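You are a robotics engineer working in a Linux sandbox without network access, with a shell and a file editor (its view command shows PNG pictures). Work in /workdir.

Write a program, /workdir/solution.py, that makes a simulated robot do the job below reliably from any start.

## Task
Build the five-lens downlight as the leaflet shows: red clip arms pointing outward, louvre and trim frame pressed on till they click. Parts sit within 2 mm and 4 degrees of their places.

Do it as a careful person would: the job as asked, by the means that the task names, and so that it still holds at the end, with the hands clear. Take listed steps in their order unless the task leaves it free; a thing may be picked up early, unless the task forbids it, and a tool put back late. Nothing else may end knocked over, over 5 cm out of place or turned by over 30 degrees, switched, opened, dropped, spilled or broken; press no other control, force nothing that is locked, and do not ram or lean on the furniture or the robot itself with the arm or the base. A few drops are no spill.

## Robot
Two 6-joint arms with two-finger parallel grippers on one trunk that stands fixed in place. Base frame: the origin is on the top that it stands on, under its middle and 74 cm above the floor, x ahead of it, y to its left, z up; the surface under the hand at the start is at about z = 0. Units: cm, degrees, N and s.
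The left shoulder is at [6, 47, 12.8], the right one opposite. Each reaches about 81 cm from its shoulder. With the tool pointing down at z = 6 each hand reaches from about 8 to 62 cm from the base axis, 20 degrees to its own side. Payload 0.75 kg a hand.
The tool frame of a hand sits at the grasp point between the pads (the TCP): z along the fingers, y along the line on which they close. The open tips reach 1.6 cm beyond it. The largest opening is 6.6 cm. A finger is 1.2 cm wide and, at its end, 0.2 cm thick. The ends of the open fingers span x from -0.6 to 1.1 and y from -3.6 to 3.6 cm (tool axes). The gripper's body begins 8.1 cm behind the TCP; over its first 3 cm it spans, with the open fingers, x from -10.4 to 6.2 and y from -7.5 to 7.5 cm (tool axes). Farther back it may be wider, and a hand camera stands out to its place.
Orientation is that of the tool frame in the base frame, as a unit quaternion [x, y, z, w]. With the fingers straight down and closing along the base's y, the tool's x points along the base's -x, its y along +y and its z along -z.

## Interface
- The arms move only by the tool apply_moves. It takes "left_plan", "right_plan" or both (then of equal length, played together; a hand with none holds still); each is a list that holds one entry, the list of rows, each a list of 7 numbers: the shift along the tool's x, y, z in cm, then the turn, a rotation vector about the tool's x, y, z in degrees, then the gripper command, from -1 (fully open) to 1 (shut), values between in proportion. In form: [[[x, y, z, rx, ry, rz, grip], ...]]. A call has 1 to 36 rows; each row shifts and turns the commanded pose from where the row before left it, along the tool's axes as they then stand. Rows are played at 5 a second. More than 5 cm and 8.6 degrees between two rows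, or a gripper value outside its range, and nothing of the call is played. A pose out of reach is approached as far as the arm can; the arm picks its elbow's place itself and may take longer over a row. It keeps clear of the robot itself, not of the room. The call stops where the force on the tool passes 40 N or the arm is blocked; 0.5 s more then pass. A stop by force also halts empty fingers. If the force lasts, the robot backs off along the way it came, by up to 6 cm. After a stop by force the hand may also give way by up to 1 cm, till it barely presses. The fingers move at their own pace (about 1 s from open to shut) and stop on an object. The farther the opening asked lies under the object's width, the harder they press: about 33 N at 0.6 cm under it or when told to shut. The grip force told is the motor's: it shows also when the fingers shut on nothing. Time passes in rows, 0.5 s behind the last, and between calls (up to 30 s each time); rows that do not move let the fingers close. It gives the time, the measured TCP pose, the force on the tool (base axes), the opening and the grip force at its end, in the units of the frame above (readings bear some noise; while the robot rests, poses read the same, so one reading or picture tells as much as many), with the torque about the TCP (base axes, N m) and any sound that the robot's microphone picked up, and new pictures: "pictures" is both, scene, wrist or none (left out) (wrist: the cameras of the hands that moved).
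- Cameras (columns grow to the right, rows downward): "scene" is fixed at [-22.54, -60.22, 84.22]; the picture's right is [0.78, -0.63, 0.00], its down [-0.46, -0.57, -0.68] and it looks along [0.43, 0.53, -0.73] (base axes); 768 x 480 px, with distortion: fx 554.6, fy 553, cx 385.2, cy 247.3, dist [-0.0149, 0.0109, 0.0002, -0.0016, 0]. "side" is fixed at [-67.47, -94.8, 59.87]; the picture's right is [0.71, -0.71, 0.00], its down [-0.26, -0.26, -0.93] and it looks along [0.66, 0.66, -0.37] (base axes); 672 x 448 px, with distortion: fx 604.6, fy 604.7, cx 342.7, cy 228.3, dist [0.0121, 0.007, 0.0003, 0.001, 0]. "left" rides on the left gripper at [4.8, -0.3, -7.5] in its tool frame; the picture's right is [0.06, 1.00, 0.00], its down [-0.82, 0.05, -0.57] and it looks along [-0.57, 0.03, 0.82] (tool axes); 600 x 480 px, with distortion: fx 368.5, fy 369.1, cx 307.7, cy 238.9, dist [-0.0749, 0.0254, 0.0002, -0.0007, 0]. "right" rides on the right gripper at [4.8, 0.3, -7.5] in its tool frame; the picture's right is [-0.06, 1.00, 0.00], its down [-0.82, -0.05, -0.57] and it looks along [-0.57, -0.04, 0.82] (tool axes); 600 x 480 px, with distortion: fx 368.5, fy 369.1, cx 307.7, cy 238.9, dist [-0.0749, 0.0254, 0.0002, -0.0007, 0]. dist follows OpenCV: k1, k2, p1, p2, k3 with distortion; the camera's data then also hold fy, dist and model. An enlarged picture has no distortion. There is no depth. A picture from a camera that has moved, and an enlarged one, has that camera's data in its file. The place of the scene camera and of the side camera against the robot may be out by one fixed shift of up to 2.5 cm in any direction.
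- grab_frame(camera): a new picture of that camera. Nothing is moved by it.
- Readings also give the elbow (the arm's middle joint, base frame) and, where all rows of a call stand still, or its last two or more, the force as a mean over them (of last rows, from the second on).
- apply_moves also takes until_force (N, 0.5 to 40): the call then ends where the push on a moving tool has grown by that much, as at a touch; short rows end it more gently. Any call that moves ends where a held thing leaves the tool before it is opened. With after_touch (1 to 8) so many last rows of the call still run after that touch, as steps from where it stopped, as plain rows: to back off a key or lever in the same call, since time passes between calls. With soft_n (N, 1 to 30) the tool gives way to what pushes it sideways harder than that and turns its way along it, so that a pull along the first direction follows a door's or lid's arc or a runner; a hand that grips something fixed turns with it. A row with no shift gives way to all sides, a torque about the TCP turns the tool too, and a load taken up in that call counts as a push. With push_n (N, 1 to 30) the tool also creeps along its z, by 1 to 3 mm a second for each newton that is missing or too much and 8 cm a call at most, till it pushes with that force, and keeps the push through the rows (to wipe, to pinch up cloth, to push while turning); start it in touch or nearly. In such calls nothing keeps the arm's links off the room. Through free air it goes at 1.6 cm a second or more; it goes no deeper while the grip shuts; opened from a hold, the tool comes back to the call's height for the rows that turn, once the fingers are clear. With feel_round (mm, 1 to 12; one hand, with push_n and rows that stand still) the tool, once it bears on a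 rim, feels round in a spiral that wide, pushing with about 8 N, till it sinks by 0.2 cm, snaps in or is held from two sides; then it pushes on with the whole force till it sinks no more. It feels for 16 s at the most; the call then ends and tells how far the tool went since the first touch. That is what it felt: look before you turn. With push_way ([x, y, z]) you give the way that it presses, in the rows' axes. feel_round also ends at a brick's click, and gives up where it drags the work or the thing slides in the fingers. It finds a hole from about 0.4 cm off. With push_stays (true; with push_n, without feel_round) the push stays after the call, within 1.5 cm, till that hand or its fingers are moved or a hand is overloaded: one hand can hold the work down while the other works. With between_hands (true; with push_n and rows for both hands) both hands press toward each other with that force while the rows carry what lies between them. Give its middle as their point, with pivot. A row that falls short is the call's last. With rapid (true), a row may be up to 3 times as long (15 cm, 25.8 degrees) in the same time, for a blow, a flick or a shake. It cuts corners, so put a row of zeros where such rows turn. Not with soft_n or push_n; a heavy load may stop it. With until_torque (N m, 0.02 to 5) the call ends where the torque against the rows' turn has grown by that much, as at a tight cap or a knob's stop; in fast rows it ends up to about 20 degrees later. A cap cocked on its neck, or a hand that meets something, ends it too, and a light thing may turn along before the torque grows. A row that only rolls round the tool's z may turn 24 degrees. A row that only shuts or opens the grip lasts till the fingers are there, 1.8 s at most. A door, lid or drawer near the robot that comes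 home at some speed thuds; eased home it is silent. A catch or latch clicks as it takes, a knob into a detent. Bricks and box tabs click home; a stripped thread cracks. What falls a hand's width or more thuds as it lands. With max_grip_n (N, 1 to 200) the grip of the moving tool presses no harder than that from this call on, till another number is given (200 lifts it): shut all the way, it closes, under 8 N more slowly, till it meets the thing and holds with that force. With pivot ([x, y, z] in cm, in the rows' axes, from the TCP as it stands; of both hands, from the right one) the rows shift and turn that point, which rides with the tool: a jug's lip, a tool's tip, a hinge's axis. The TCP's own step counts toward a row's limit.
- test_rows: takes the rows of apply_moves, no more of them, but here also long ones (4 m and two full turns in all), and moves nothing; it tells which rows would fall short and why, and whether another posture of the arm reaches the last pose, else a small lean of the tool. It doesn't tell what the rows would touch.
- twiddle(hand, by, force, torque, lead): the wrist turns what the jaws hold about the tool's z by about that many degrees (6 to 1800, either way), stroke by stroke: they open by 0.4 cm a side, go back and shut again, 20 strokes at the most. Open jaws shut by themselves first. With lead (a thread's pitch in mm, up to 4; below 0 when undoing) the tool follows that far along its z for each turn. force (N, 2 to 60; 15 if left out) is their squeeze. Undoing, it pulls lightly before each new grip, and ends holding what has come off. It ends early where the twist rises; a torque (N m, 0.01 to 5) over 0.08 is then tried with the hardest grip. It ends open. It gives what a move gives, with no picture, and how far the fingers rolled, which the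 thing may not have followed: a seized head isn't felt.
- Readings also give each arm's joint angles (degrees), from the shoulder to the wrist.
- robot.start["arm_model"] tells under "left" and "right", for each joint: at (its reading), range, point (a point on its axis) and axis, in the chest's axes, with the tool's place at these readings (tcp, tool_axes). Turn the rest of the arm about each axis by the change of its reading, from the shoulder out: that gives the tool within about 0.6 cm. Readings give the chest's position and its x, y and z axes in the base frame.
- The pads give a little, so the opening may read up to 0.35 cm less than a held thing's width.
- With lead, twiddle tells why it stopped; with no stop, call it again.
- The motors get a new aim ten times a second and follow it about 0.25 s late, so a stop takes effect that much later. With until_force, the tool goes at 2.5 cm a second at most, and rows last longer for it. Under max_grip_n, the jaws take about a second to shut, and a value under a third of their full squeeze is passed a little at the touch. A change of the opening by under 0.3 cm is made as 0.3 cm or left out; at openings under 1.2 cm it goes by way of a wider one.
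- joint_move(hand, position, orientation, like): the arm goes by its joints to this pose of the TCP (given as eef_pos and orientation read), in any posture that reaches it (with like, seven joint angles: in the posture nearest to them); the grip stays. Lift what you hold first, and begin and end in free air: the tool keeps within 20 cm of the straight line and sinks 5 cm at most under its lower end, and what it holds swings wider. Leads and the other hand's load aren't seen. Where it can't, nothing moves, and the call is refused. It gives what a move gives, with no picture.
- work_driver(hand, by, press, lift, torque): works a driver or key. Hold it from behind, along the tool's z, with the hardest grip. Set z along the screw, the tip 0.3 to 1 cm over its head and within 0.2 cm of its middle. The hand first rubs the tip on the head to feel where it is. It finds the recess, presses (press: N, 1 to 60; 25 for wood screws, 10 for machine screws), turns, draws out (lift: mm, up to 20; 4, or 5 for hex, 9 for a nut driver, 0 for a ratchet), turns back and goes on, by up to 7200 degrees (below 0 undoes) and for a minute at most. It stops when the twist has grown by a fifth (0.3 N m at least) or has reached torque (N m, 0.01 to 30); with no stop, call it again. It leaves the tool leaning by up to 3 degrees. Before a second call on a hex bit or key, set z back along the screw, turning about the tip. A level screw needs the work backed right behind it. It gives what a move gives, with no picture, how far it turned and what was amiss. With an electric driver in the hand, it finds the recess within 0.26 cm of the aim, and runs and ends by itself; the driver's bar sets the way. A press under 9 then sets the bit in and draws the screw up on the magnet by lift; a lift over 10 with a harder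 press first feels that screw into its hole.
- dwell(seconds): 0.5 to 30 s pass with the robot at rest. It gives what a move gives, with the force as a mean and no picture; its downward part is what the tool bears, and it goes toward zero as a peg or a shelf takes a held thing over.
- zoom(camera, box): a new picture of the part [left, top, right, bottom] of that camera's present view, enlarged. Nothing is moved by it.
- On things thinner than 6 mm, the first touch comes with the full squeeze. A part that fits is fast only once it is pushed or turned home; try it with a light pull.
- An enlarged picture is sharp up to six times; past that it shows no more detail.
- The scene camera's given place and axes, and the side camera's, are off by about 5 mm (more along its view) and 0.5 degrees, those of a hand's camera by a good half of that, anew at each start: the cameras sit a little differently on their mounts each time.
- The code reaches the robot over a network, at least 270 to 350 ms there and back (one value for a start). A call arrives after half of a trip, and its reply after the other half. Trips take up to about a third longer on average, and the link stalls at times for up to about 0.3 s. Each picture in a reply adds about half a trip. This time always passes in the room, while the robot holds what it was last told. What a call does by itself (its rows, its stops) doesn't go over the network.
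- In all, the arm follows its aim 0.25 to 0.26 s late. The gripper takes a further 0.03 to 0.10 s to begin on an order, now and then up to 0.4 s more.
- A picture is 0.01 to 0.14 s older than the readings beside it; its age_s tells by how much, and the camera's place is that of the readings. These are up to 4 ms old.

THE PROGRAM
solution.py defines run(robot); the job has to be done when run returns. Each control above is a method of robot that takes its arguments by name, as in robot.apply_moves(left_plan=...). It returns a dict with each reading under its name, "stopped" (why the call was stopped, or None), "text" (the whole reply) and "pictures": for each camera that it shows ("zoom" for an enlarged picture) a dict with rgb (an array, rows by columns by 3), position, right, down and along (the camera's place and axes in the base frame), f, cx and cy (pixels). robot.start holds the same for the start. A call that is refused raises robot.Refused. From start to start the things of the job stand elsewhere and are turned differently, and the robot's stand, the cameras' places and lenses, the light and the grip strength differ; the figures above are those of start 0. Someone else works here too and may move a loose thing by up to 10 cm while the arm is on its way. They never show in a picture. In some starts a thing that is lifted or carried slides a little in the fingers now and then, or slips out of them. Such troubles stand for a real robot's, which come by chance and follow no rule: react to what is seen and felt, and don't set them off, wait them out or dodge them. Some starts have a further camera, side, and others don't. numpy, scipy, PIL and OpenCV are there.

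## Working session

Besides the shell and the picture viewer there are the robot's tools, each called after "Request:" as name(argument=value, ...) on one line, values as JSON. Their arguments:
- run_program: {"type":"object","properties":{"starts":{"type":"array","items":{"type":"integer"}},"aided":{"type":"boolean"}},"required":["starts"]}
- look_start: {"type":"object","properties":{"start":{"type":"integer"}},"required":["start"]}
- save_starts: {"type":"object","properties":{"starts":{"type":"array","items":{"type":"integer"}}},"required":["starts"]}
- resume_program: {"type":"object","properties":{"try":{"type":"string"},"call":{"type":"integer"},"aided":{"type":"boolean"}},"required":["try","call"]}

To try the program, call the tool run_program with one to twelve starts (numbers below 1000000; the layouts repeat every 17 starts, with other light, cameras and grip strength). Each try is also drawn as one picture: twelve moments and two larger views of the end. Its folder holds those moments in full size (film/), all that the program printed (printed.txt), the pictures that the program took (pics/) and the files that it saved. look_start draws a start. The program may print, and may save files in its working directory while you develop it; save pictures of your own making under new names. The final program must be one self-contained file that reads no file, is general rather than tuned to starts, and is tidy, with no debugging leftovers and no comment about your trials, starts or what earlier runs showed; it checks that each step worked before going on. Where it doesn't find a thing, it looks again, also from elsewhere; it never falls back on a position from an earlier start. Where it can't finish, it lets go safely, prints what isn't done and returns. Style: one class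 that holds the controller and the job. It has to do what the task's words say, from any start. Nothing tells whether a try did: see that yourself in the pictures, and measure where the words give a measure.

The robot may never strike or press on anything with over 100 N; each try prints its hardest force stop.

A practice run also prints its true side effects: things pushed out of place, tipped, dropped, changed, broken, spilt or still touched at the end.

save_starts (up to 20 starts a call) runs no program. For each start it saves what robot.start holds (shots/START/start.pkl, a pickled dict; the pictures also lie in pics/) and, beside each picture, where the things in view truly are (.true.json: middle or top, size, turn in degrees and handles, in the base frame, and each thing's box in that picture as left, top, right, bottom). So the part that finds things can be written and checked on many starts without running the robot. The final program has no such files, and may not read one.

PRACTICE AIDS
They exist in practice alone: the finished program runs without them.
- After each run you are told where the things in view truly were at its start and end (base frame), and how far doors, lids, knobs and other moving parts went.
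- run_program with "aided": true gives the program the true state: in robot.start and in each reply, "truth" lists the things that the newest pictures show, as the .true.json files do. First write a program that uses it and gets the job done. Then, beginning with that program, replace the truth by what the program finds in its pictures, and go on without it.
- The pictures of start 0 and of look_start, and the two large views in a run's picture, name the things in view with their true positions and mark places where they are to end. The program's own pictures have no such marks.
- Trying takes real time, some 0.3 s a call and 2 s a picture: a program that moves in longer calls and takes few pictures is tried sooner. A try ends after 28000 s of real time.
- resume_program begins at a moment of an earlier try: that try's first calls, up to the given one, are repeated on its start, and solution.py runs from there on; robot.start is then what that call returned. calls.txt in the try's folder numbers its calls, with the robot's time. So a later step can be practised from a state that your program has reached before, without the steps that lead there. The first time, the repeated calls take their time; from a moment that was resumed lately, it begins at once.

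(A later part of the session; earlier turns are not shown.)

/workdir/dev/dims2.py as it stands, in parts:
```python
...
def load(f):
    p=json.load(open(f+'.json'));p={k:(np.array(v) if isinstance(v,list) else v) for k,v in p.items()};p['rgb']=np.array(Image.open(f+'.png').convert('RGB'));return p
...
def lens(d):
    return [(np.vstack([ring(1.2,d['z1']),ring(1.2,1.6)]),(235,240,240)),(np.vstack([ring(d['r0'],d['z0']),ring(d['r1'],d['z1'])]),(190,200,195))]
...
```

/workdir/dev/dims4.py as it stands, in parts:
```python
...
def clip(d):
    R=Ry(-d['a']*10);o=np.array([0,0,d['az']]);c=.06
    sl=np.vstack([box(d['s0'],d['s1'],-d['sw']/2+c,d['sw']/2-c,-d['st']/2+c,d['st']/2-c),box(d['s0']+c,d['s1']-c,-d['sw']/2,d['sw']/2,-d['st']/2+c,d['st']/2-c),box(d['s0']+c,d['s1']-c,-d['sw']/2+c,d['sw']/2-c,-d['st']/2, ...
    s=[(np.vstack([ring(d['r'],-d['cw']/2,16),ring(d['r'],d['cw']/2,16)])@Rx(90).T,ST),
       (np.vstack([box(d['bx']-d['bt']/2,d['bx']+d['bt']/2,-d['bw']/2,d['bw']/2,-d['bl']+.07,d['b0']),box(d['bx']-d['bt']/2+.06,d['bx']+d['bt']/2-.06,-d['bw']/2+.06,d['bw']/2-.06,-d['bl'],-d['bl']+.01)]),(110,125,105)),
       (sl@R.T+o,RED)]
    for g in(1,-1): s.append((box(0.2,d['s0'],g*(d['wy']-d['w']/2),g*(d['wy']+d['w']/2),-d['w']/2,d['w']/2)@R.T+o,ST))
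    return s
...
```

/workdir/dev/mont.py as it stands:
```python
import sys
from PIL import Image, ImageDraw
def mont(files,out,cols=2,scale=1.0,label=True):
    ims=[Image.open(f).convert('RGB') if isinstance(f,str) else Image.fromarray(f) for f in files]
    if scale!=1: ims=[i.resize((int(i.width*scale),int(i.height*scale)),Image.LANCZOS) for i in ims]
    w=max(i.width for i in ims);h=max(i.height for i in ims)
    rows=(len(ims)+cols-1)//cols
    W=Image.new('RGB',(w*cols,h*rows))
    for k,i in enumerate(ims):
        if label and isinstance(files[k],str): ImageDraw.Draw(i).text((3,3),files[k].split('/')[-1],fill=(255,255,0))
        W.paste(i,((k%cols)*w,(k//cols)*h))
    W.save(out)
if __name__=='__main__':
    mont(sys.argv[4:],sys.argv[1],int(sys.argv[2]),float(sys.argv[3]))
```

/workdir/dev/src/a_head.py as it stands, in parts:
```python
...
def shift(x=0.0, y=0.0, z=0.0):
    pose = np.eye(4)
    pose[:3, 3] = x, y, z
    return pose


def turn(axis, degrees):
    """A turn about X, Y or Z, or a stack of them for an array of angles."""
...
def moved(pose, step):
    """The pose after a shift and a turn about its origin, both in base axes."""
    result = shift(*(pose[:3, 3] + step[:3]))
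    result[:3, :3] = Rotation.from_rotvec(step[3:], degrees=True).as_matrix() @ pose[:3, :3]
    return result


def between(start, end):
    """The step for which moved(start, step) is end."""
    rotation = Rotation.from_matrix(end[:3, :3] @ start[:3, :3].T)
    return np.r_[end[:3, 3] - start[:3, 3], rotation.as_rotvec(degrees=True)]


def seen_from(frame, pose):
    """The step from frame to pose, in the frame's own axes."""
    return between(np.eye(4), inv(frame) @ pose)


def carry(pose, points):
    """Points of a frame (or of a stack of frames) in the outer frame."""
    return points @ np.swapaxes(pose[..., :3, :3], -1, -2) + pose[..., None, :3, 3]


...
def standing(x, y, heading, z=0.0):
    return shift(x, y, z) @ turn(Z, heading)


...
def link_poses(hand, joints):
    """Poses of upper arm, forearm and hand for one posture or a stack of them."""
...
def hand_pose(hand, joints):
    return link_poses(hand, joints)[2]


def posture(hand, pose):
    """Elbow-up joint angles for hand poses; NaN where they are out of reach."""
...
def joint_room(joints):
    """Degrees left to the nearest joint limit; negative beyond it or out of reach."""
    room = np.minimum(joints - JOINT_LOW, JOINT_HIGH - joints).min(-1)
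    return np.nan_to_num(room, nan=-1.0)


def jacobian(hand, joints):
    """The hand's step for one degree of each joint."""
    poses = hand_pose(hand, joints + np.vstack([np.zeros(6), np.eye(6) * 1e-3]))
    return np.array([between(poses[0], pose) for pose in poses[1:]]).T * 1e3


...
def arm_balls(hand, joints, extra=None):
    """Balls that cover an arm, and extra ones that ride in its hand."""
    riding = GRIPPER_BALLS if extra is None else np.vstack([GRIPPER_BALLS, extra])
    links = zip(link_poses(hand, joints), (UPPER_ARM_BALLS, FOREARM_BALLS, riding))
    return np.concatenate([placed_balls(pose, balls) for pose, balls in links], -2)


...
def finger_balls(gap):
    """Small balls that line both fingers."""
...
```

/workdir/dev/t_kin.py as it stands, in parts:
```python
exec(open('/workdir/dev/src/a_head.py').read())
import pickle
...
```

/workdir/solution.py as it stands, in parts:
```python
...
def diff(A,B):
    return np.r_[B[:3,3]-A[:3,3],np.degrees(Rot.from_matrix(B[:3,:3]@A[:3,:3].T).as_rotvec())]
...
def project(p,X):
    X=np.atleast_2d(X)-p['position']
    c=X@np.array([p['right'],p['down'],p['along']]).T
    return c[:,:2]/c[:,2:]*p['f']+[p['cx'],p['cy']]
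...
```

View /workdir/v/a.png

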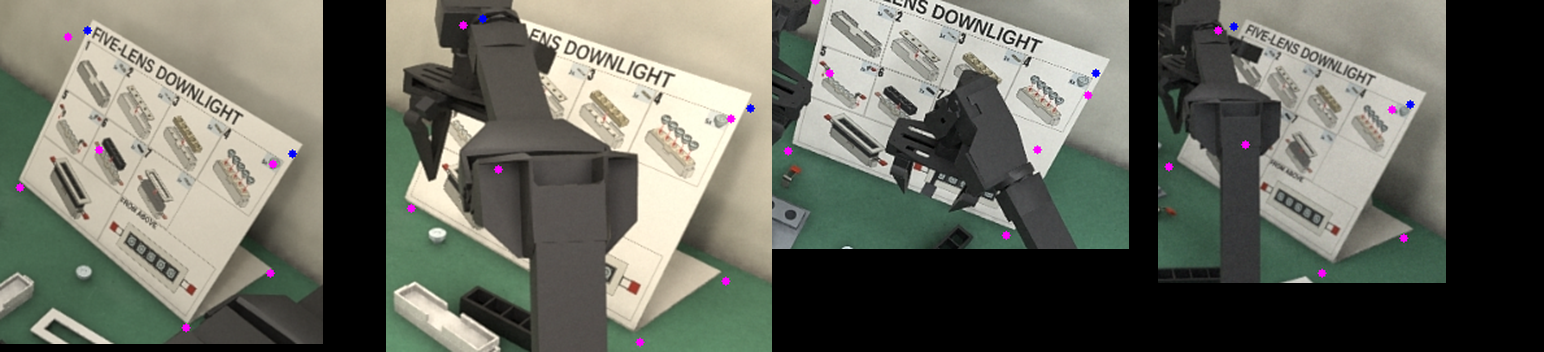

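```bash
cd /workdir/dev/src; cat > b_shapes.py <<'E'


# ----------------------------------------------------------------------- shapes

WHITE, BLACK, BEIGE, YELLOW, RED, STEEL, GREY, GREEN = range(8)
PALETTE = np.array([[235, 232, 225], [60, 58, 58], [225, 205, 155], [240, 180, 40],
                    [225, 65, 45], [165, 155, 140], [160, 158, 160], [80, 140, 100]], float)
PITCH = 2.7
STATIONS = PITCH * np.arange(-2, 3)
SIDES = (1, -1)


def box(x0, x1, y0, y1, z0, z1):
    return np.array(list(product((x0, x1), (y0, y1), (z0, z1))), float)


def cone(bottom_radius, top_radius, z0, z1, x=0.0, facets=20):
    angle = np.arange(facets) * 2 * np.pi / facets
    circle = np.c_[np.cos(angle), np.sin(angle), 0 * angle] * 2 / (1 + np.cos(np.pi / facets))
    return np.vstack([circle * bottom_radius + [x, 0, z0], circle * top_radius + [x, 0, z1]])


def walls(outer, inner, z0, z1):
    """Four boxes that frame an opening; outer and inner are half length and half width."""
    (x, y), (a, b) = outer, inner
    return ([box(-x, x, s * b, s * y, z0, z1) for s in SIDES]
            + [box(s * a, s * x, -b, b, z0, z1) for s in SIDES])


def painted(colour, solids):
    return [(corners, colour) for corners in solids]


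def body_solids():
    solids = [box(-7.2, 7.2, -1.7, 1.7, 0, 1.72)]
    for end in SIDES:
        solids.append(box(end * 6.9, end * 7.2, -1.7, 1.7, 1.72, 2.8))
        solids += [box(end * 1.3, end * 6.9, s * 1.4, s * 1.7, 1.72, 2.8) for s in SIDES]
        solids += [wall + [end * 7.65, 0, 0] for wall in walls((0.45, 1.03), (0.14, 0.74), 0, 2.06)]
    return painted(WHITE, solids)


def board_solids():
    diodes = [cone(0.28, 0.28, 0.16, 0.29, x, 10) for x in STATIONS]
    return painted(WHITE, [box(-6.8, 6.8, -1.3, 1.3, 0, 0.16)]) + painted(YELLOW, diodes)


def carrier_solids():
    holes = [cone(0.975, 0.975, 1.29, 1.303, x) for x in STATIONS]
    return painted(BEIGE, [box(-6.85, 6.85, -1.35, 1.35, 0, 1.3)]) + painted(GREY, holes)


def lens_solids():
    return painted(WHITE, [cone(1.2, 1.2, 1.03, 1.6)]) + painted(GREY, [cone(0.47, 0.95, 0, 1.03)])


def clip_solids():
    arm = shift(z=0.38) @ turn(Y, -5)
    sleeve = np.vstack([box(1.91, 3.51, -0.85, 0.85, -0.09, 0.09),
                        box(1.99, 3.43, -0.77, 0.77, -0.18, 0.18)])
    wires = [carry(arm, box(0.2, 1.91, s * 0.57, s * 0.72, -0.075, 0.075)) for s in SIDES]
    coil = carry(turn(X, 90), cone(0.48, 0.48, -0.8, 0.8, facets=14))
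    blade = box(-0.38, -0.18, -0.7, 0.7, -1.82, -0.38)
    return painted(RED, [carry(arm, sleeve)]) + painted(STEEL, [coil, blade] + wires)


def louvre_solids():
    dividers = [box(x - 0.11, x + 0.11, -1.245, 1.245, 1.2, 2.6) for x in STATIONS[1:] - PITCH / 2]
    return painted(BLACK, walls((7.2, 1.7), (6.645, 1.245), 0, 2.6) + dividers)


def trim_solids():
    return painted(WHITE, walls((8.15, 2.7), (6.65, 1.25), 0.92, 1.2)
                   + walls((7.45, 1.95), (7.25, 1.75), 0, 0.92))


def kit_solids():
    return painted(GREY, [box(-11, 11, -8.5, 8.5, 0, 0.6)])


def leaflet_solids():
    edge = [[x, y, z] for x, z in ((-9.65, 0), (4.0, 26.5), (9.65, 0)) for y in (-21, 21)]
    return painted(WHITE, [np.array(edge)])


SOLIDS = {"body": body_solids, "board": board_solids, "carrier": carrier_solids,
          "lens": lens_solids, "clip": clip_solids, "louvre": louvre_solids,
          "trim": trim_solids, "kit": kit_solids, "leaflet": leaflet_solids}


def make_shape(solids, spacing=0.2):
    """Faces of convex solids for ray casting, and points along their edges."""
    planes, colours, owners, marks = [], [], [], []
    for number, (corners, colour) in enumerate(solids):
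        hull = ConvexHull(corners)
        _, first, face = np.unique(hull.equations.round(5) + 0.0, axis=0,
                                   return_index=True, return_inverse=True)
        planes.append(hull.equations[first])
        colours += [colour] * len(first)
        owners += [number] * len(first)
        for i, k in product(range(len(hull.simplices)), range(3)):
            j = hull.neighbors[i, k]
            if j > i and face[i] != face[j]:
                a, b = corners[np.delete(hull.simplices[i], k)]
                count = max(1, round(norm(b - a) / spacing))
                sides = np.r_[(b - a) / norm(b - a), hull.equations[i, :3], hull.equations[j, :3]]
                marks += [np.r_[a + (b - a) * (n + 0.5) / count, sides] for n in range(count)]
    marks, owners = np.array(marks), np.array(owners)
    corners = np.vstack([corners for corners, _ in solids])
    return SimpleNamespace(
        solids=solids, planes=np.vstack(planes).astype(np.float32), colours=np.array(colours),
        owners=owners, starts=np.flatnonzero(np.diff(owners, prepend=-1)), corners=corners,
        points=marks[:, :3], tangents=marks[:, 3:6], normals=(marks[:, 6:9], marks[:, 9:]),
        low=corners.min(0), high=corners.max(0))


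@lru_cache
def shape_of(kind):
    spacing = {"lens": 0.1, "clip": 0.07, "kit": 0.5, "leaflet": 1.0}.get(kind, 0.2)
    return make_shape(SOLIDS[kind](), spacing)


def cast(shape, pose, origin, rays):
    """Where rays first meet a shape, in ray lengths, and the faces that they meet."""
    origin = carry(inv(pose), origin[None])[0].astype(np.float32)
    slope = (rays @ pose[:3, :3]).astype(np.float32) @ shape.planes[:, :3].T
    slope[np.abs(slope) < 1e-7] = 1e-7
    reach = -(shape.planes[:, :3] @ origin + shape.planes[:, 3]) / slope
    entries = np.where(slope < 0, reach, -np.inf)
    entry = np.maximum.reduceat(entries, shape.starts, 1)
    leave = np.minimum.reduceat(np.where(slope > 0, reach, np.inf), shape.starts, 1)
    entry[(entry >= leave) | (entry <= 0)] = np.inf
    nearest = entry.argmin(1)
    return entry.min(1), np.where(shape.owners == nearest[:, None], entries, -np.inf).argmax(1)
E
cat > c_vision.py <<'E'


# ----------------------------------------------------------------------- vision

OPPONENTS = np.array([[1, 1, 1], [-3, 6, -3], [3, 0, -3]], np.float32) / 3


def make_view(picture, correction=np.eye(4)):
    """A picture with its camera's pose and a mask of the pixels that may be used."""
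    axes = np.array([picture["right"], picture["down"], picture["along"]]).T
    camera = shift(*picture["position"])
    camera[:3, :3] = Rotation.from_matrix(axes).as_matrix()
    rgb = np.asarray(picture["rgb"], np.float32)
    free = np.zeros(rgb.shape[:2], np.uint8)
    free[3:-3, 3:-3] = 1
    return SimpleNamespace(
        camera=camera @ correction, rgb=cv2.GaussianBlur(rgb, (0, 0), 0.7), free=free,
        focal=np.array([picture["f"], picture.get("fy", picture["f"])]),
        centre=np.array([picture["cx"], picture["cy"]]), lens=picture.get("dist", np.zeros(5)))


def project(view, points):
    """Pixels of points in the base frame; those behind the camera fall far outside."""
    x, y, z = np.moveaxis((points - view.camera[:3, 3]) @ view.camera[:3, :3], -1, 0)
    z = np.maximum(z, 1e-3)
    x, y = x / z, y / z
    k1, k2, p1, p2 = view.lens[:4]
    r2 = np.minimum(x * x + y * y, 2.0)
    gain = 1 + k1 * r2 + k2 * r2 * r2
    flat = np.stack([x * gain + 2 * p1 * x * y + p2 * (r2 + 2 * x * x),
                     y * gain + 2 * p2 * x * y + p1 * (r2 + 2 * y * y)], -1)
    return np.clip(flat, -20, 20) * view.focal + view.centre


def pixel_index(view, pixels):
    """Row and column of each pixel, held within the picture."""
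    rows, columns = view.free.shape
    return (np.clip(pixels[..., 1] + 0.5, 0, rows - 1).astype(int),
            np.clip(pixels[..., 0] + 0.5, 0, columns - 1).astype(int))


def masked(view, solids, margin=4):
    """The view without the pixels that convex solids (corners in the base frame) cover."""
    free = view.free.copy()
    for corners in solids:
        corners = np.vstack([corners, (corners[:, None] + corners).reshape(-1, 3) / 2])
        hull = cv2.convexHull(project(view, corners).round().astype(np.int32))
        cv2.fillConvexPoly(free, hull, 0)
        cv2.polylines(free, [hull], True, 0, 2 * margin)
    return SimpleNamespace(**{**vars(view), "free": free})


def outline(view, shape, pose, others=()):
    """The edge points of a shape that the view should show, with their steps in colour."""
    eye = view.camera[:3, 3]
    sight = shape.points - carry(inv(pose), eye[None])
    first, second = ((normal * sight).sum(1) < 0 for normal in shape.normals)
    sharp = (shape.normals[0] * shape.normals[1]).sum(1) < 0.6
    index = np.flatnonzero((first != second) | (first & sharp))
    index = index[view.free[pixel_index(view, project(view, carry(pose, shape.points[index])))] > 0]
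    rays = carry(pose, shape.points[index]) - eye
    across = np.cross(rays, shape.tangents[index] @ pose[:3, :3].T)
    broadside = norm(across, axis=1) > 0.2 * norm(rays, axis=1)
    across *= (norm(rays, axis=1) / (norm(across, axis=1) + 1e-9) / view.focal[0])[:, None]
    pairs = np.vstack([rays + across, rays - across])
    depth = np.full(len(pairs), np.inf)
    colour = np.tile(PALETTE[GREEN], (len(pairs), 1))
    for thing, where in [(shape, pose), *others]:
        reach, face = cast(thing, where, eye, pairs)
        nearer = reach < depth
        depth[nearer], face = reach[nearer], face[nearer]
        light = 0.6 + 0.4 * np.maximum(thing.planes[face, :3] @ where[2, :3], 0)
        colour[nearer] = PALETTE[thing.colours[face]] * light[:, None]
    step = np.subtract(*np.split(colour, 2))
    shown = np.abs(np.minimum(*np.split(depth, 2)) - 1) < 0.02
    keep = shown & broadside & (norm(step, axis=1) > 8)
    index, spots = index[keep], rays[keep] + eye
    pixels = project(view, spots)
    along = project(view, spots + 1e-3 * shape.tangents[index] @ pose[:3, :3].T) - pixels
    normal = along[:, ::-1] * [1, -1] / norm(along, axis=1)[:, None]
    normal *= np.sign(((project(view, spots + across[keep]) - pixels) * normal).sum(1))[:, None]
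    contrast = step[keep] @ OPPONENTS.T
    return SimpleNamespace(points=shape.points[index], normal=normal,
                           hue=contrast / norm(contrast, axis=1)[:, None],
                           weight=np.clip(norm(contrast, axis=1) / 120, 0.2, 1))


def edge_offsets(view, edges, pixels, reach):
    """How far along its normal each expected edge is found, and how strong it is there."""
    span = np.arange(-reach - 1, reach + 1.01, 0.5)
    lines = (pixels[:, None] + edges.normal[:, None] * span[:, None]).astype(np.float32)
    profile = cv2.remap(view.rgb, lines, None, cv2.INTER_LINEAR, borderMode=cv2.BORDER_REPLICATE)
    slope = profile[:, 2:] - profile[:, :-2]
    size, hue = norm(slope, axis=2), slope @ OPPONENTS.T
    alike = (hue * edges.hue[:, None]).sum(2) > 0.1 * norm(hue, axis=2)
    before, here, after = size[:, :-2], size[:, 1:-1], size[:, 2:]
    peak = (here >= after) & (here > before) & alike[:, 1:-1]
    peak &= view.free[pixel_index(view, lines[:, 2:-2])] > 0
    score = peak * np.sqrt(here) * np.exp(-(span[2:-2] / reach) ** 2)
    best = np.arange(len(score)), score.argmax(1)
    bend = before[best] - 2 * here[best] + after[best] - 1e-6
    offset = span[2:-2][best[1]] + 0.25 * np.clip((before[best] - after[best]) / bend, -1, 1)
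    return offset, np.clip(here[best] / 20, 0, 1) * peak[best]


def fit(view, shape, pose, others=(), reaches=(9, 7, 5, 4, 3, 2, 2), spread=(2.0, 5.0)):
    """Fit a pose to the picture's edges.  It strays from the given one by about spread
    (cm, degrees) where they say little.  Also returns the share of edges that were found."""
    start, support = pose, 0.0
    prior = np.repeat(spread, 3) ** -2.0
    for reach in reaches:
        edges = outline(view, shape, pose, others)
        if len(edges.points) < 12:
            return start, 0.0
        spots = carry(pose, edges.points)
        pixels = project(view, spots)
        offset, strength = edge_offsets(view, edges, pixels, reach)
        slide = ((project(view, spots + 1e-4 * np.eye(3)[:, None]) - pixels) * edges.normal).sum(2).T
        rates = np.c_[slide, np.radians(np.cross(spots - pose[:3, 3], slide))] * 1e4
        step, home = np.zeros(6), between(pose, start)
        for _ in range(5):
            miss = (offset - rates @ step) / (reach / 3.5)
            weight = edges.weight * strength / (1 + miss ** 2) ** 2 / reach
            step = np.linalg.solve(rates.T @ (rates * weight[:, None]) + np.diag(prior),
                                   rates.T @ (weight * offset) + prior * home)
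        pose = moved(pose, step)
        found = strength * np.exp(-(offset - rates @ step) ** 2)
        support = found @ edges.weight / edges.weight.sum()
    return pose, support
E
cat > e_motion.py <<'E'


# ------------------------------------------------------------- controller and job

SIDE_WALL, FRONT_WALL = 60.0, 64.0  # the arms keep inside these
MAST_BALLS = np.array([[0, 0, 2.5, 6.0]] + [[-0.27 * z, 0, z, 3.8] for z in range(8, 70, 4)])
FOOT_BALLS = np.array([[x, y, z, r] for x, y, _ in SHOULDER.values() for z, r in ((0, 8), (11, 6))])
PARKED = {"left": standing(32, 44, 180, 22), "right": standing(32, -47, 180, 22)}


class Downlight:
    """Drives the two arms and builds the downlight step by step."""

    def __init__(self, robot):
        self.robot = robot
        self.state = robot.start
        self.random = np.random.default_rng(0)
        self.aim = {hand: self.pose(hand) for hand in HANDS}
        self.slack = {hand: np.zeros(6) for hand in HANDS}
        self.opening = {hand: FULL_GAP for hand in HANDS}
        self.held = {hand: None for hand in HANDS}
        self.things = []

    # ---- readings

    def pose(self, hand):
        tool = shift(*self.state[f"{hand}_eef_pos"])
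        tool[:3, :3] = Rotation.from_quat(self.state[f"{hand}_orientation"]).as_matrix()
        return tool @ TOOL_TO_PINCH

    def joints(self, hand):
        return posture(hand, self.pose(hand))

    def gap(self, hand):
        return self.state[f"{hand}_finger_gap"]

    # ---- moving

    def rows(self, hand, poses):
        tools = [pose @ inv(TOOL_TO_PINCH) for pose in [self.aim[hand], *poses]]
        grip = 1 - 2 * self.opening[hand] / FULL_GAP
        return [[*map(float, seen_from(a, b)), grip] for a, b in zip(tools, tools[1:])]

    def play(self, hand, poses, rest=1, **options):
        """Lead the commanded pose through poses.  Returns False if the call was cut short."""
        poses = list(poses)
        poses += [poses[-1] if poses else self.aim[hand]] * rest
        for first in range(0, len(poses), 36):
            batch = poses[first:first + 36]
            lag = posture(hand, self.aim[hand]) - self.joints(hand)
            plan = {f"{hand}_plan": [self.rows(hand, batch)]}
            self.state = self.robot.apply_moves(**plan, **options)
            if self.state["stopped"] or "out of reach" in self.state["text"]:
                self.aim[hand], self.slack[hand] = self.pose(hand), np.zeros(6)
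                return False
            self.aim[hand] = batch[-1]
            taken_up = np.nan_to_num(posture(hand, batch[-1]) - self.joints(hand) - lag)
            self.slack[hand] = np.clip(self.slack[hand] + taken_up, -DEAD_BAND, DEAD_BAND)
        return True

    def lead(self, hand, change):
        """What each joint's command needs in addition to get over its friction."""
        share = np.clip(np.abs(change) / [0.04, 0.08, 0.08, 0.08, 0.08, 0.12], 0, 1) ** 2
        return share * (DEAD_BAND * np.sign(change) - self.slack[hand]) * [1, 1, 1, 0, 0, 1]

    def glide(self, hand, goal, pace=1.5, rest=1, **options):
        """Move the measured pose along a straight line to goal, pace cm to a row."""
        here = self.pose(hand)
        step = between(here, goal)
        count = int(max(norm(step[:3]) / pace, norm(step[3:]) / (3 * pace))) + 1
        line = np.array([moved(here, step * n / count) for n in range(count + 1)])
        changes = posture(hand, line[1:]) - posture(hand, here)
        if np.isnan(changes).any() or np.abs(changes).max() > 120:
            return False
        commands = posture(hand, self.aim[hand]) + self.lead(hand, changes[-1]) + changes
        return self.play(hand, hand_pose(hand, commands), rest, **options)

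    def settle(self, hand, goal, within=0.06, tries=10):
        """Nudge the hand until it rests on goal, above all in x, y and heading."""
        weights = np.array([30, 30, 6, 1, 1, 5.0])
        for _ in range(tries):
            error = between(self.pose(hand), goal)
            if norm(error[:2]) < within and np.all(
                    np.abs(error[2:]) < np.array([0.1, 0.7, 0.7, 0.1]) + 2.5 * within):
                return True
            if norm(error[:3]) > 1.5:
                return False
            error[2:5] -= np.clip(error[2:5], [-0.08, -0.4, -0.4], [0.08, 0.4, 0.4])
            rates = jacobian(hand, self.joints(hand)) * weights[:, None]
            change = np.linalg.solve(rates.T @ rates + np.diag([1, 8, 4, 1, 1, 0.2]),
                                     rates.T @ (weights * error))
            command = (posture(hand, self.aim[hand]) + self.lead(hand, change)
                       + change * [1, 1, 1, 0.8, 0.8, 1])
            if not self.play(hand, [hand_pose(hand, command)]):
                return False
        return False

    def set_opening(self, hand, opening):
        self.opening[hand] = float(np.clip(opening, 0, FULL_GAP))
        self.play(hand, [], rest=2)

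    # ---- keeping clear

    def obstacles(self, ignore=()):
        """Planes that bound each thing known to be on the table."""
        for thing in self.things:
            if thing.pose is not None and not any(thing is other for other in ignore):
                for planes in thing.bounds:
                    yield planes @ inv(thing.pose)

    def clearance(self, balls, ignore=(), floor=0.0):
        """Least distance from balls to the table and the things on it."""
        centres, radii = balls[..., :3], balls[..., 3]
        room = centres[..., 2] - floor
        for planes in self.obstacles(ignore):
            room = np.minimum(room, (centres @ planes[:, :3].T + planes[:, 3]).max(-1))
        return (room - radii).min(-1)

    def arm_room(self, hand, joints, extra=None, ignore=(), floor=0.0):
        """Least distance from an arm to the room, the things and the rest of the robot."""
        balls = arm_balls(hand, np.nan_to_num(joints), extra)
        other = HANDS[hand == "left"]
        trunk = np.vstack([MAST_BALLS, arm_balls(other, self.joints(other), finger_balls(5)[::8])])
        room = self.clearance(balls, ignore, floor)
        room = np.minimum(room, ([FRONT_WALL, SIDE_WALL] - balls[..., :2] - balls[..., 3:]).min((-1, -2)))
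        for mine, fixed in ((balls, trunk), (balls[..., len(UPPER_ARM_BALLS) + 1:, :], FOOT_BALLS)):
            square = ((mine[..., :3] ** 2).sum(-1)[..., None] + (fixed[:, :3] ** 2).sum(-1)
                      - 2 * mine[..., :3] @ fixed[:, :3].T)
            apart = np.sqrt(np.maximum(square, 0)) - mine[..., 3:] - fixed[:, 3]
            room = np.minimum(room, apart.min((-1, -2)))
        return np.where(joint_room(joints) < 0, -9.0, room)

    def load_balls(self, hand):
        """Balls round the fingertips and round what they hold, with a margin."""
        balls = [[0, side * self.gap(hand) / 2, z, 1.5] for side in SIDES for z in (1, 5)]
        part = self.held[hand]
        if part:
            shape = shape_of(part.kind)
            middle, radius = (shape.low + shape.high) / 2, norm((shape.high - shape.low)[1:]) / 2
            for x in np.linspace(shape.low[0], shape.high[0], 7):
                balls.append([*carry(part.in_hand, np.array([[x, *middle[1:]]]))[0], radius])
        return np.array(balls)

    def routes(self, hand, start, end):
        """Lists of postures that lead clear of everything from start to end, shortest first."""
        extra, ignore = self.load_balls(hand), [self.held[hand]]

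        def room(joints):
            return self.arm_room(hand, joints, extra, ignore, floor=2.5)

        def clear(a, b):
            line = np.linspace(a, b, int(np.abs(b - a).max() / 3) + 3)
            return room(line).min() >= min(0.5, room(a) - 0.3, room(b) - 0.3)

        if clear(start, end):
            yield [end]
        middle = (start + end) / 2
        for size in (8, 20, 40):
            detours = middle + self.random.normal(size=(120, 6)) * size * [1, 1, 1, 0.6, 0.6, 2]
            detours = detours[room(detours) > 2]
            for via in detours[np.argsort(norm(detours - middle, axis=1))][:25]:
                if clear(start, via) and clear(via, end):
                    yield [via, end]
        for _ in range(150):
            vias = np.array([start, end]) + self.random.normal(size=(2, 6)) * [15, 20, 25, 10, 20, 30]
            if room(vias).min() > 2 and clear(start, vias[0]) and clear(*vias) and clear(vias[1], end):
                yield [*vias, end]

    def path(self, hand, postures, pace):
        """Hand poses along straight joint moves, no more than pace cm apart."""
        poses = []
        for a, b in zip(postures, postures[1:]):
            time = np.linspace(0, 1, 41)
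            line = hand_pose(hand, a + (b - a) * time[:, None])
            steps = np.array([between(p, q) for p, q in zip(line, line[1:])])
            cost = np.maximum((norm(steps[:, :3], axis=1) + 0.03 * norm(steps[:, 3:], axis=1)) / pace,
                              norm(steps[:, 3:], axis=1) / 7.5)
            total = np.r_[0, np.cumsum(cost + 1e-6)]
            marks = np.cumsum([0.4, 0.7] + [1.0] * int(max(total[-1] - 1, 0)) + [0.7, 0.35])
            share = np.interp(marks / marks[-1] * total[-1], total, time)
            poses += list(hand_pose(hand, a + (b - a) * share[:, None]))
        return poses

    def passable(self, hand, poses):
        """Whether the robot's own check lets the hand follow poses."""
        stride = len(poses) // 35 + 1
        rows = self.rows(hand, poses[::-1][::stride][::-1])
        try:
            return "fall short" not in self.robot.test_rows(**{f"{hand}_plan": [rows]})["text"]
        except self.robot.Refused:
            return False

    def travel(self, hand, goal):
        """Bring the hand through free air to goal.  Returns whether it got there."""
        start, end = posture(hand, self.aim[hand]), posture(hand, goal)
        if joint_room(end) < -3:
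            return False
        for _, route in zip(range(6), self.routes(hand, start, end)):
            poses = self.path(hand, [start, *route], 3.0 if self.held[hand] else 4.5)
            if self.passable(hand, poses):
                arrived = self.play(hand, poses, rest=2)
                last = end - [start, *route][-2]
                if arrived:
                    self.slack[hand] = np.where(np.abs(last) > 2, DEAD_BAND * np.sign(last), self.slack[hand])
                return arrived
        return False

    def vantages(self, hand, target, distance):
        """Hand poses from which the camera sees target, the most convenient first."""
        angles = np.array(list(product(range(0, 360, 15), (-5, 10, 25, 40))), float)
        slant = turn(Z, angles[:, 0]) @ turn(Y, angles[:, 1])
        poses = shift(*target) @ slant @ shift(z=distance) @ turn(Y, -27) @ shift(-4.4, 0, -9.15)
        joints = posture(hand, poses)
        room = self.arm_room(hand, joints, self.load_balls(hand), [self.held[hand]], floor=4.0)
        sight = carry(shift(*target) @ slant, np.array([[0, 0, z] for z in np.linspace(4, distance, 12)]))
        hidden = (norm(sight[:, :, None] - MAST_BALLS[:, :3], axis=-1) < MAST_BALLS[:, 3]).any((1, 2))
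        cost = (np.abs(np.nan_to_num(joints) - self.joints(hand)).max(1) / 6 + np.abs(angles[:, 1] - 10)
                + 40 * hidden - 2 * np.minimum(room, 4))
        return [poses[i] for i in np.argsort(cost) if room[i] > 1]
E
cat > /workdir/dev/x_survey.py <<'E'

import pickle
np.set_printoptions(precision=2,suppress=True,linewidth=170)
def run(robot):
    d=Downlight(robot);log=[]
    lf=SimpleNamespace(kind='leaflet',pose=standing(52,0,0),bounds=[shape_of('leaflet').planes.astype(float)]);d.things.append(lf)
    def snap(cam,tag):
        p=robot.grab_frame(camera=cam)['pictures'][cam];log.append((tag,cam,p,{k:v for k,v in d.state.items() if k!='pictures'}))
    for h in HANDS: print('park',h,d.travel(h,PARKED[h]),d.state['time_s'])
    snap('scene','parked')
    for h,g in(('left',1),('right',-1)):
        for t in((38,33),(34,8),(8,8),(12,28)):
            V=d.vantages(h,(t[0],g*t[1],0),36)
            ok=any(d.travel(h,v) for v in V[:3])
            print(h,t,len(V),ok,d.state['time_s'],d.joints(h),between(d.aim[h],d.pose(h)),d.state['stopped'])
            snap(h,t)
        d.travel(h,PARKED[h])
    pickle.dump((robot.start,log),open('survey.pkl','wb'))
E
cd /workdir; cat dev/src/{a_head,b_shapes,c_vision,e_motion}.py dev/x_survey.py > solution.py; python3 -c "import solution"
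```

```text
(no output)
```

Request:
run_program(starts=[0,2])

```text
start 0: the program ran to its end; ended at 54 s after 65 calls; force stops 0; side effects: none; picture: runs/012_start0/film.png
truly, at the start (base frame, cm): narrow downlight body middle [19.3, -1.9, 1.4], turned -176.0 degrees; wide led board middle [21.5, 24.2, 1.7], turned -90.0 degrees; lens carrier middle [-2.5, -23.9, 0.7], turned 152.0 degrees; cone lens middle [33.3, 24.7, 0.8], turned -153.0 degrees; cone lens middle [7.9, 21.8, 0.8], turned -21.0 degrees; cone lens middle [14.9, 16.2, 1.4], turned 179.0 degrees; cone lens middle [9.2, 16.6, 0.8], turned -97.0 degrees; cone lens middle [35.4, -5.0, 0.8], turned -3.0 degrees; spring clip middle [31.1, 44.5, 0.3], turned 49.0 degrees; spring clip middle [30.6, 14.2, 1.1], turned 173.0 degrees; glare louvre middle [9.2, -9.7, 1.3], turned -2.0 degrees; trim frame middle [25.9, -16.0, 0.6], turned -78.0 degrees; kitting board middle [21.5, 24.2, 1.0], turned -90.0 degrees; leaflet middle [51.2, -1.3, 13.3], turned -92.0 degrees
truly, at the end (base frame, cm): narrow downlight body middle [19.3, -1.9, 1.4], turned -176.0 degrees; wide led board middle [21.5, 24.2, 1.7], turned -90.0 degrees; lens carrier middle [-2.5, -23.9, 0.7], turned 152.0 degrees; cone lens middle [33.3, 24.7, 0.8], turned -153.0 degrees; cone lens middle [7.9, 21.8, 0.8], turned -21.0 degrees; cone lens middle [14.9, 16.2, 1.4], turned 179.0 degrees; cone lens middle [9.2, 16.6, 0.8], turned -97.0 degrees; cone lens middle [35.4, -5.0, 0.8], turned -3.0 degrees; spring clip middle [31.1, 44.5, 0.3], turned 49.0 degrees; spring clip middle [30.6, 14.2, 1.1], turned 173.0 degrees; glare louvre middle [9.2, -9.7, 1.3], turned -2.0 degrees; trim frame middle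 [25.9, -16.0, 0.6], turned -78.0 degrees; kitting board middle [21.5, 24.2, 1.0], turned -90.0 degrees
park left True 2.8
park right True 5.4
left (38, 33) 79 True 8.7 [-22.11   1.58  -7.94  -6.51 112.18 -23.85] [-0.01  0.33 -0.04  0.36  0.02  0.06] None
left (34, 8) 56 True 12.7 [-52.61  34.83 -58.54 -15.03 123.62 -60.35] [ 0.32 -0.04  0.01  0.97 -0.56  0.32] None
left (8, 8) 58 False 12.7 [-52.61  34.83 -58.54 -15.03 123.62 -60.35] [ 0.32 -0.04  0.01  0.97 -0.56  0.32] None
left (12, 28) 30 True 24.9 [-61.53  -5.49   4.64  -9.76 121.56 -20.25] [ 0.12 -0.23 -0.22  0.66 -0.57  0.64] None
right (38, 33) 82 True 32.2 [ 22.43   0.99  -7.09   6.39 111.72  24.21] [-0.28 -0.29 -0.13 -0.49 -0.2  -0.16] None
right (34, 8) 56 True 36.1 [ 52.56  32.99 -54.11  14.5  121.26  59.13] [ 0.25 -0.19 -0.55 -1.04 -0.56  0.04] None
right (8, 8) 66 False 36.1 [ 52.56  32.99 -54.11  14.5  121.26  59.13] [ 0.25 -0.19 -0.55 -1.04 -0.56  0.04] None
right (12, 28) 85 True 48.9 [ 73.18 -25.98  19.63  -1.41 113.52  -1.48] [ 0.13  0.1  -0.24 -0.44 -0.88 -0.56] None

start 2: the program ran to its end; ended at 48 s after 65 calls; force stops 0; side effects: none; picture: runs/012_start2/film.png
truly, at the start (base frame, cm): narrow downlight body middle [15.1, 2.0, 1.4], turned -94.0 degrees; wide led board middle [16.5, 24.2, 1.7], turned -90.0 degrees; lens carrier middle [18.3, -16.0, 0.7], turned 61.0 degrees; cone lens middle [18.1, 36.0, 0.9], turned -165.0 degrees; cone lens middle [29.3, 19.0, 0.8], turned 142.0 degrees; cone lens middle [35.6, 30.4, 0.8], turned 46.0 degrees; cone lens middle [7.5, 0.8, 0.8], turned 128.0 degrees; cone lens middle [-9.4, 3.7, 0.8], turned 120.0 degrees; spring clip middle [21.7, -4.7, 0.3], turned 12.0 degrees; spring clip middle [31.1, 1.1, 0.3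], turned -15.0 degrees; glare louvre middle [-9.7, -12.5, 1.3], turned -121.0 degrees; trim frame middle [34.6, -28.9, 0.6], turned 27.0 degrees; kitting board middle [16.5, 24.2, 1.0], turned -90.0 degrees
truly, at the end (base frame, cm): narrow downlight body middle [15.1, 2.0, 1.4], turned -94.0 degrees; wide led board middle [16.5, 24.2, 1.7], turned -90.0 degrees; lens carrier middle [18.3, -16.0, 0.7], turned 61.0 degrees; cone lens middle [18.1, 36.0, 0.9], turned -165.0 degrees; cone lens middle [29.3, 19.0, 0.8], turned 142.0 degrees; cone lens middle [35.6, 30.4, 0.8], turned 46.0 degrees; cone lens middle [7.5, 0.8, 0.8], turned 128.0 degrees; cone lens middle [-9.4, 3.7, 0.8], turned 120.0 degrees; spring clip middle [21.7, -4.7, 0.3], turned 12.0 degrees; spring clip middle [31.1, 1.1, 0.3], turned -15.0 degrees; glare louvre middle [-9.7, -12.5, 1.3], turned -121.0 degrees; trim frame middle [34.6, -28.9, 0.6], turned 27.0 degrees; kitting board middle [16.5, 24.2, 1.0], turned -90.0 degrees
park left True 2.3
park right True 4.6
left (38, 33) 79 True 7.7 [-22.47   1.71  -8.01  -6.39 112.3  -23.83] [-0.08  0.2  -0.07  0.53  0.14 -0.31] None
left (34, 8) 56 True 11.4 [-52.55  33.6  -55.71 -15.05 122.14 -59.7 ] [ 0.2   0.07 -0.26  0.83 -0.32  0.11] None
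left (8, 8) 58 False 11.4 [-52.55  33.6  -55.71 -15.05 122.14 -59.7 ] [ 0.2   0.07 -0.26  0.83 -0.32  0.11] None
left (12, 28) 30 True 21.8 [-61.39  -5.2    4.47  -9.38 121.54 -19.98] [ 0.33 -0.27 -0.3   0.82 -0.75  0.57] None
right (38, 33) 82 True 28.5 [ 22.24   1.35  -7.4    6.47 111.77  23.81] [-0.1  -0.3  -0.18 -0.34 -0.09  0.05] None
right (34, 8) 56 True 32.1 [ 52.64  32.79 -54.03  14.44 121.28  59.43] [ 0.17 -0.21 -0.42 -1.07 -0.67 -0.19] None
right (8, 8) 66 False 32.1 [ 52.64  32.79 -54.03  14.44 121.28  59.43] [ 0.17 -0.21 -0.42 -1.07 -0.67 -0.19] None
right (12, 28) 85 True 43.5 [ 73.46 -25.83  19.43  -1.65 113.77  -1.44] [ 0.14  0.1  -0.17 -0.71 -1.06 -0.36] None
```

```bash
cd /workdir; cat > dev/x_mast.py <<'E'

import pickle,re
np.set_printoptions(precision=2,suppress=True,linewidth=170)
def run(robot):
    d=Downlight(robot);log=[];h='left'
    rng=np.random.default_rng(1)
    d.travel(h,standing(16,22,130,14));start=posture(h,d.aim[h]);n=0
    while n<260:
        P=standing(rng.uniform(-16,18),rng.uniform(-8,22),rng.uniform(0,360),rng.choice([1,1,8,16,28]))@turn(Y,rng.choice([0,0,-30,30]))
        q=posture(h,P)
        if joint_room(q)<0: continue
        line=np.linspace(start,q,30);r=d.arm_room(h,line,finger_balls(6.6),floor=-5)
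        if r.min()<-3 or r.min()>7: continue
        poses=list(hand_pose(h,line[1:]));n+=1
        try: t=robot.test_rows(left_plan=[d.rows(h,poses)])['text']
        except robot.Refused as e: t='REFUSED '+str(e)
        log.append((line,r,t))
        if n<8: print(P[:3,3],r.min().round(1),t[:200])
    pickle.dump(log,open('mast.pkl','wb'))
E
cat dev/src/{a_head,b_shapes,c_vision,e_motion}.py dev/x_mast.py > solution.py; python3 - <<'E'
import pickle,sys
sys.path.insert(0,'dev')
from mont import mont
S,L=pickle.load(open('runs/012_start2/survey.pkl','rb'))
mont([e[2]['rgb'] for e in L if e[0]!=(8,8)]+[S['pictures']['side']['rgb']],'v/a.png',4,0.6)
E
```

```text
(no output)
```

Request:
run_program(starts=[2])

```text
start 2: the program ran to its end; ended at 90 s after 262 calls; force stops 0; side effects: none; picture: runs/013_start2/film.png
truly, at the start (base frame, cm): narrow downlight body middle [15.1, 2.0, 1.4], turned -94.0 degrees; wide led board middle [16.5, 24.2, 1.7], turned -90.0 degrees; lens carrier middle [18.3, -16.0, 0.7], turned 61.0 degrees; cone lens middle [18.1, 36.0, 0.9], turned -165.0 degrees; cone lens middle [29.3, 19.0, 0.8], turned 142.0 degrees; cone lens middle [35.6, 30.4, 0.8], turned 46.0 degrees; cone lens middle [7.5, 0.8, 0.8], turned 128.0 degrees; cone lens middle [-9.4, 3.7, 0.8], turned 120.0 degrees; spring clip middle [21.7, -4.7, 0.3], turned 12.0 degrees; spring clip middle [31.1, 1.1, 0.3], turned -15.0 degrees; glare louvre middle [-9.7, -12.5, 1.3], turned -121.0 degrees; trim frame middle [34.6, -28.9, 0.6], turned 27.0 degrees; kitting board middle [16.5, 24.2, 1.0], turned -90.0 degrees
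truly, at the end (base frame, cm): narrow downlight body middle [15.1, 2.0, 1.4], turned -94.0 degrees; wide led board middle [16.5, 24.2, 1.7], turned -90.0 degrees; lens carrier middle [18.3, -16.0, 0.7], turned 61.0 degrees; cone lens middle [18.1, 36.0, 0.9], turned -165.0 degrees; cone lens middle [29.3, 19.0, 0.8], turned 142.0 degrees; cone lens middle [35.6, 30.4, 0.8], turned 46.0 degrees; cone lens middle [7.5, 0.8, 0.8], turned 128.0 degrees; cone lens middle [-9.4, 3.7, 0.8], turned 120.0 degrees; spring clip middle [21.7, -4.7, 0.3], turned 12.0 degrees; spring clip middle [31.1, 1.1, 0.3], turned -15.0 degrees; glare louvre middle [-9.7, -12.5, 1.3], turned -121.0 degrees; trim frame middle [34.6, -28.9, 0.6], turned 27.0 degrees; kitting board middle [16.5, 24.2, 1.0], turned -90.0 degrees; leaflet middle [45.2, 0.6, 13.3], turned -92.0 degrees
[-4.79 15.65  1.  ] 1.0 left hand would fall short: row 7, 8, 9, 10, 11, 12, 13, 14, 15, 16, 17, 18, 19, 20, 21, 22, 23, 24, 25, 26, 27, 28, 29 (row 7: the arm would meet the robot's body; short by 0.6 cm and 1.0 degrees; no
[16.7  13.74 28.  ] 2.0 every row is in reach
[-10.54  21.1    1.  ] 2.0 left hand would fall short: row 5, 6, 7, 8, 9, 10, 11, 12, 13, 14, 15, 16, 17, 18, 19, 20, 21, 22, 23, 24, 25, 26, 27, 28, 29 (row 5: the arm would meet the robot's body; short by 0.4 cm and 1.0 degre
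[ 5.2 15.3 16. ] 2.0 left hand would fall short: row 8, 9, 10, 11, 12, 13, 14, 15, 16, 17, 18, 19, 20, 21, 22, 23, 24, 25, 26, 27, 28, 29 (row 8: the arm would meet the robot's body; short by 0.3 cm and 2.0 degrees; no cl
[-14.65   7.86   1.  ] -2.7 left hand would fall short: row 6, 7, 8, 9, 10, 11, 12, 13, 14, 15, 16, 17, 18, 19, 20, 21, 22, 23, 24, 25, 26, 27, 28, 29 (row 6: the arm would meet the robot's body; short by 1.0 cm and 1.0 degrees;
[ 5.81 17.58 28.  ] 2.0 left hand would fall short: row 12, 13, 14, 15, 16, 17, 18, 19, 20, 21, 22, 23, 24, 25, 26, 27, 28, 29 (row 12: the arm would meet the robot's body; short by 0.5 cm and 2.0 degrees; no clear posture r
[12.56  7.28 28.  ] 2.0 left hand would fall short: row 10, 11, 12, 13, 14, 15, 16, 17, 18, 19, 20, 21, 22, 23, 24, 25, 26, 27, 28, 29 (row 10: the arm would meet the robot's body; short by 0.7 cm and 2.0 degrees; no clear p
```

View /workdir/v/a.png

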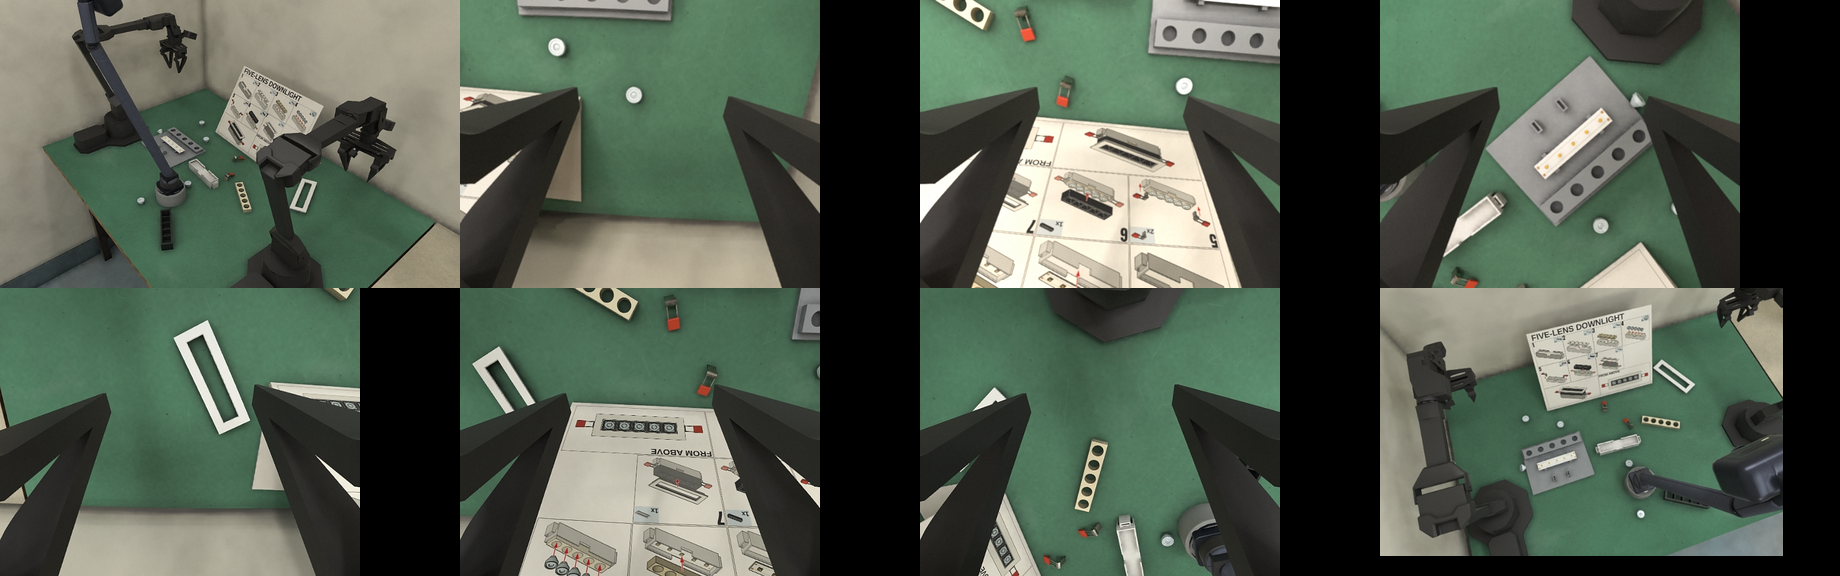

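```bash
cd /workdir; cat > dev/an5.py <<'E'
exec(open('/workdir/dev/src/a_head.py').read())
import pickle,re,collections
np.set_printoptions(precision=1,suppress=True,linewidth=170)
L=pickle.load(open('runs/013_start2/mast.pkl','rb'))
print(collections.Counter(re.sub(r'[\d.]+(, )?','',t)[:170] for _,_,t in L).most_common(8))
B=[];OK=[]
for line,r,t in L:
    m=re.search(r'short: row (\d+)',t)
    if m: k=int(m[1]);B.append(line[k]);OK+=list(line[:k])
    elif 'every' in t: OK+=list(line)
B=np.array(B);OK=np.array(OK);print(len(B),len(OK))
def pts(q):
    u,f,p=link_poses('left',q);return p[:,:3,3],(f@shift(30))[:,:3,3]
im=np.full((500,1500,3),255,np.uint8)
for Q,c in((OK,(180,220,180)),(B,(0,0,255))):
    p,w=pts(Q)
    for a,b in zip(p,w):
        cv2.circle(im,(int(250+a[0]*9),int(350-a[1]*9)),2,c,-1);cv2.circle(im,(int(750+b[0]*9),int(350-b[1]*9)),2,c,-1)
        cv2.circle(im,(int(1050+np.hypot(*b[:2])*9),int(490-b[2]*9)),2,c,-1)
for x in(250,750): cv2.circle(im,(x,350),45,(0,0,0))
cv2.imwrite('v/a.png',im)
p,w=pts(B)
for i in range(0,len(B),12): print(p[i],w[i],B[i])
pickle.dump((B,OK),open('/tmp/mast.pkl','wb'))
E
python3 dev/an5.py
```

```text
[("left hand would fall short: row  (row : the arm would meet the robot's body; short by  cm and  degrees; no clear posture reaches the last pose from here)", 140), ("left hand would fall short: row  (row : the arm would meet the robot's body; short by  cm and  degrees; no clear posture reaches the last pose from here; it does with the", 76), ('every row is in reach', 44)]
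216 3879
[12.  18.7 11.1] [12.2 18.4 32.7] [-77.8  -9.   29.8  -0.   69.2 -22.7]
[14.  10.4 15.4] [14.2 10.1 37. ] [-77.5   4.4   5.7  -0.   80.  -16.5]
[11.9 18.4 13.1] [12.1 18.1 34.8] [-78.1  -9.8  26.5  -0.   73.3 -21.7]
[12.4 16.6 17.9] [12.7 16.4 39.5] [-77.5  -8.4  15.8  -0.   82.6 -44.6]
[11.5 20.7 14.5] [11.8 20.4 36.1] [-77.8 -14.9  28.8  -0.   76.  -31.7]
[ 7.4 17.  15.6] [14.2 11.4 35.3] [-77.1   2.7  11.2 -15.3  95.8 114.3]
[10.6 18.7 14.7] [12.8 16.6 36.1] [-77.4  -7.5  21.5  -4.2  81.9 -22.2]
[12.3 18.8  8.6] [12.2 18.4 30.2] [-77.7  -7.1  33.   -0.   64.2  36. ]
[16.4 11.1 14.6] [13.3 15.6 35.5] [-76.8  -5.3  20.1   4.9  61.3  68. ]
[12.5 19.  14.6] [12.5 18.6 36.2] [-77.2 -11.4  25.1  -0.   76.2  17.1]
[16.1  7.6 14.3] [16.4  1.1 35. ] [-77.2  23.  -17.    3.  100.3  -1.9]
[14.9 19.  11.6] [12.2 18.7 33.1] [-77.7  -9.9  30.    7.8  68.1   0.8]
[12.8 16.7 11.3] [13.  16.4 32.9] [-77.1  -5.3  25.4  -0.   69.9 -28.6]
[14.6 10.3 12.8] [14.5  9.9 34.4] [-77.1   5.9   8.8  -0.   75.4  24.4]
[12.7 14.3 12.8] [13.1 14.2 34.4] [-77.8  -2.3  18.9  -0.   73.4 -68.3]
[12.3 18.7 11.6] [12.5 18.4 33.3] [-77.3  -9.2  28.9  -0.   70.3 -19.1]
[16.2 18.9  8.6] [13.4 14.2 29.5] [-77.3   1.4  24.6  10.4  74.    6.8]
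[11.9 19.5 12.2] [11.8 19.1 33.8] [-78.3 -11.2  29.8  -0.   71.4  24.8]
```

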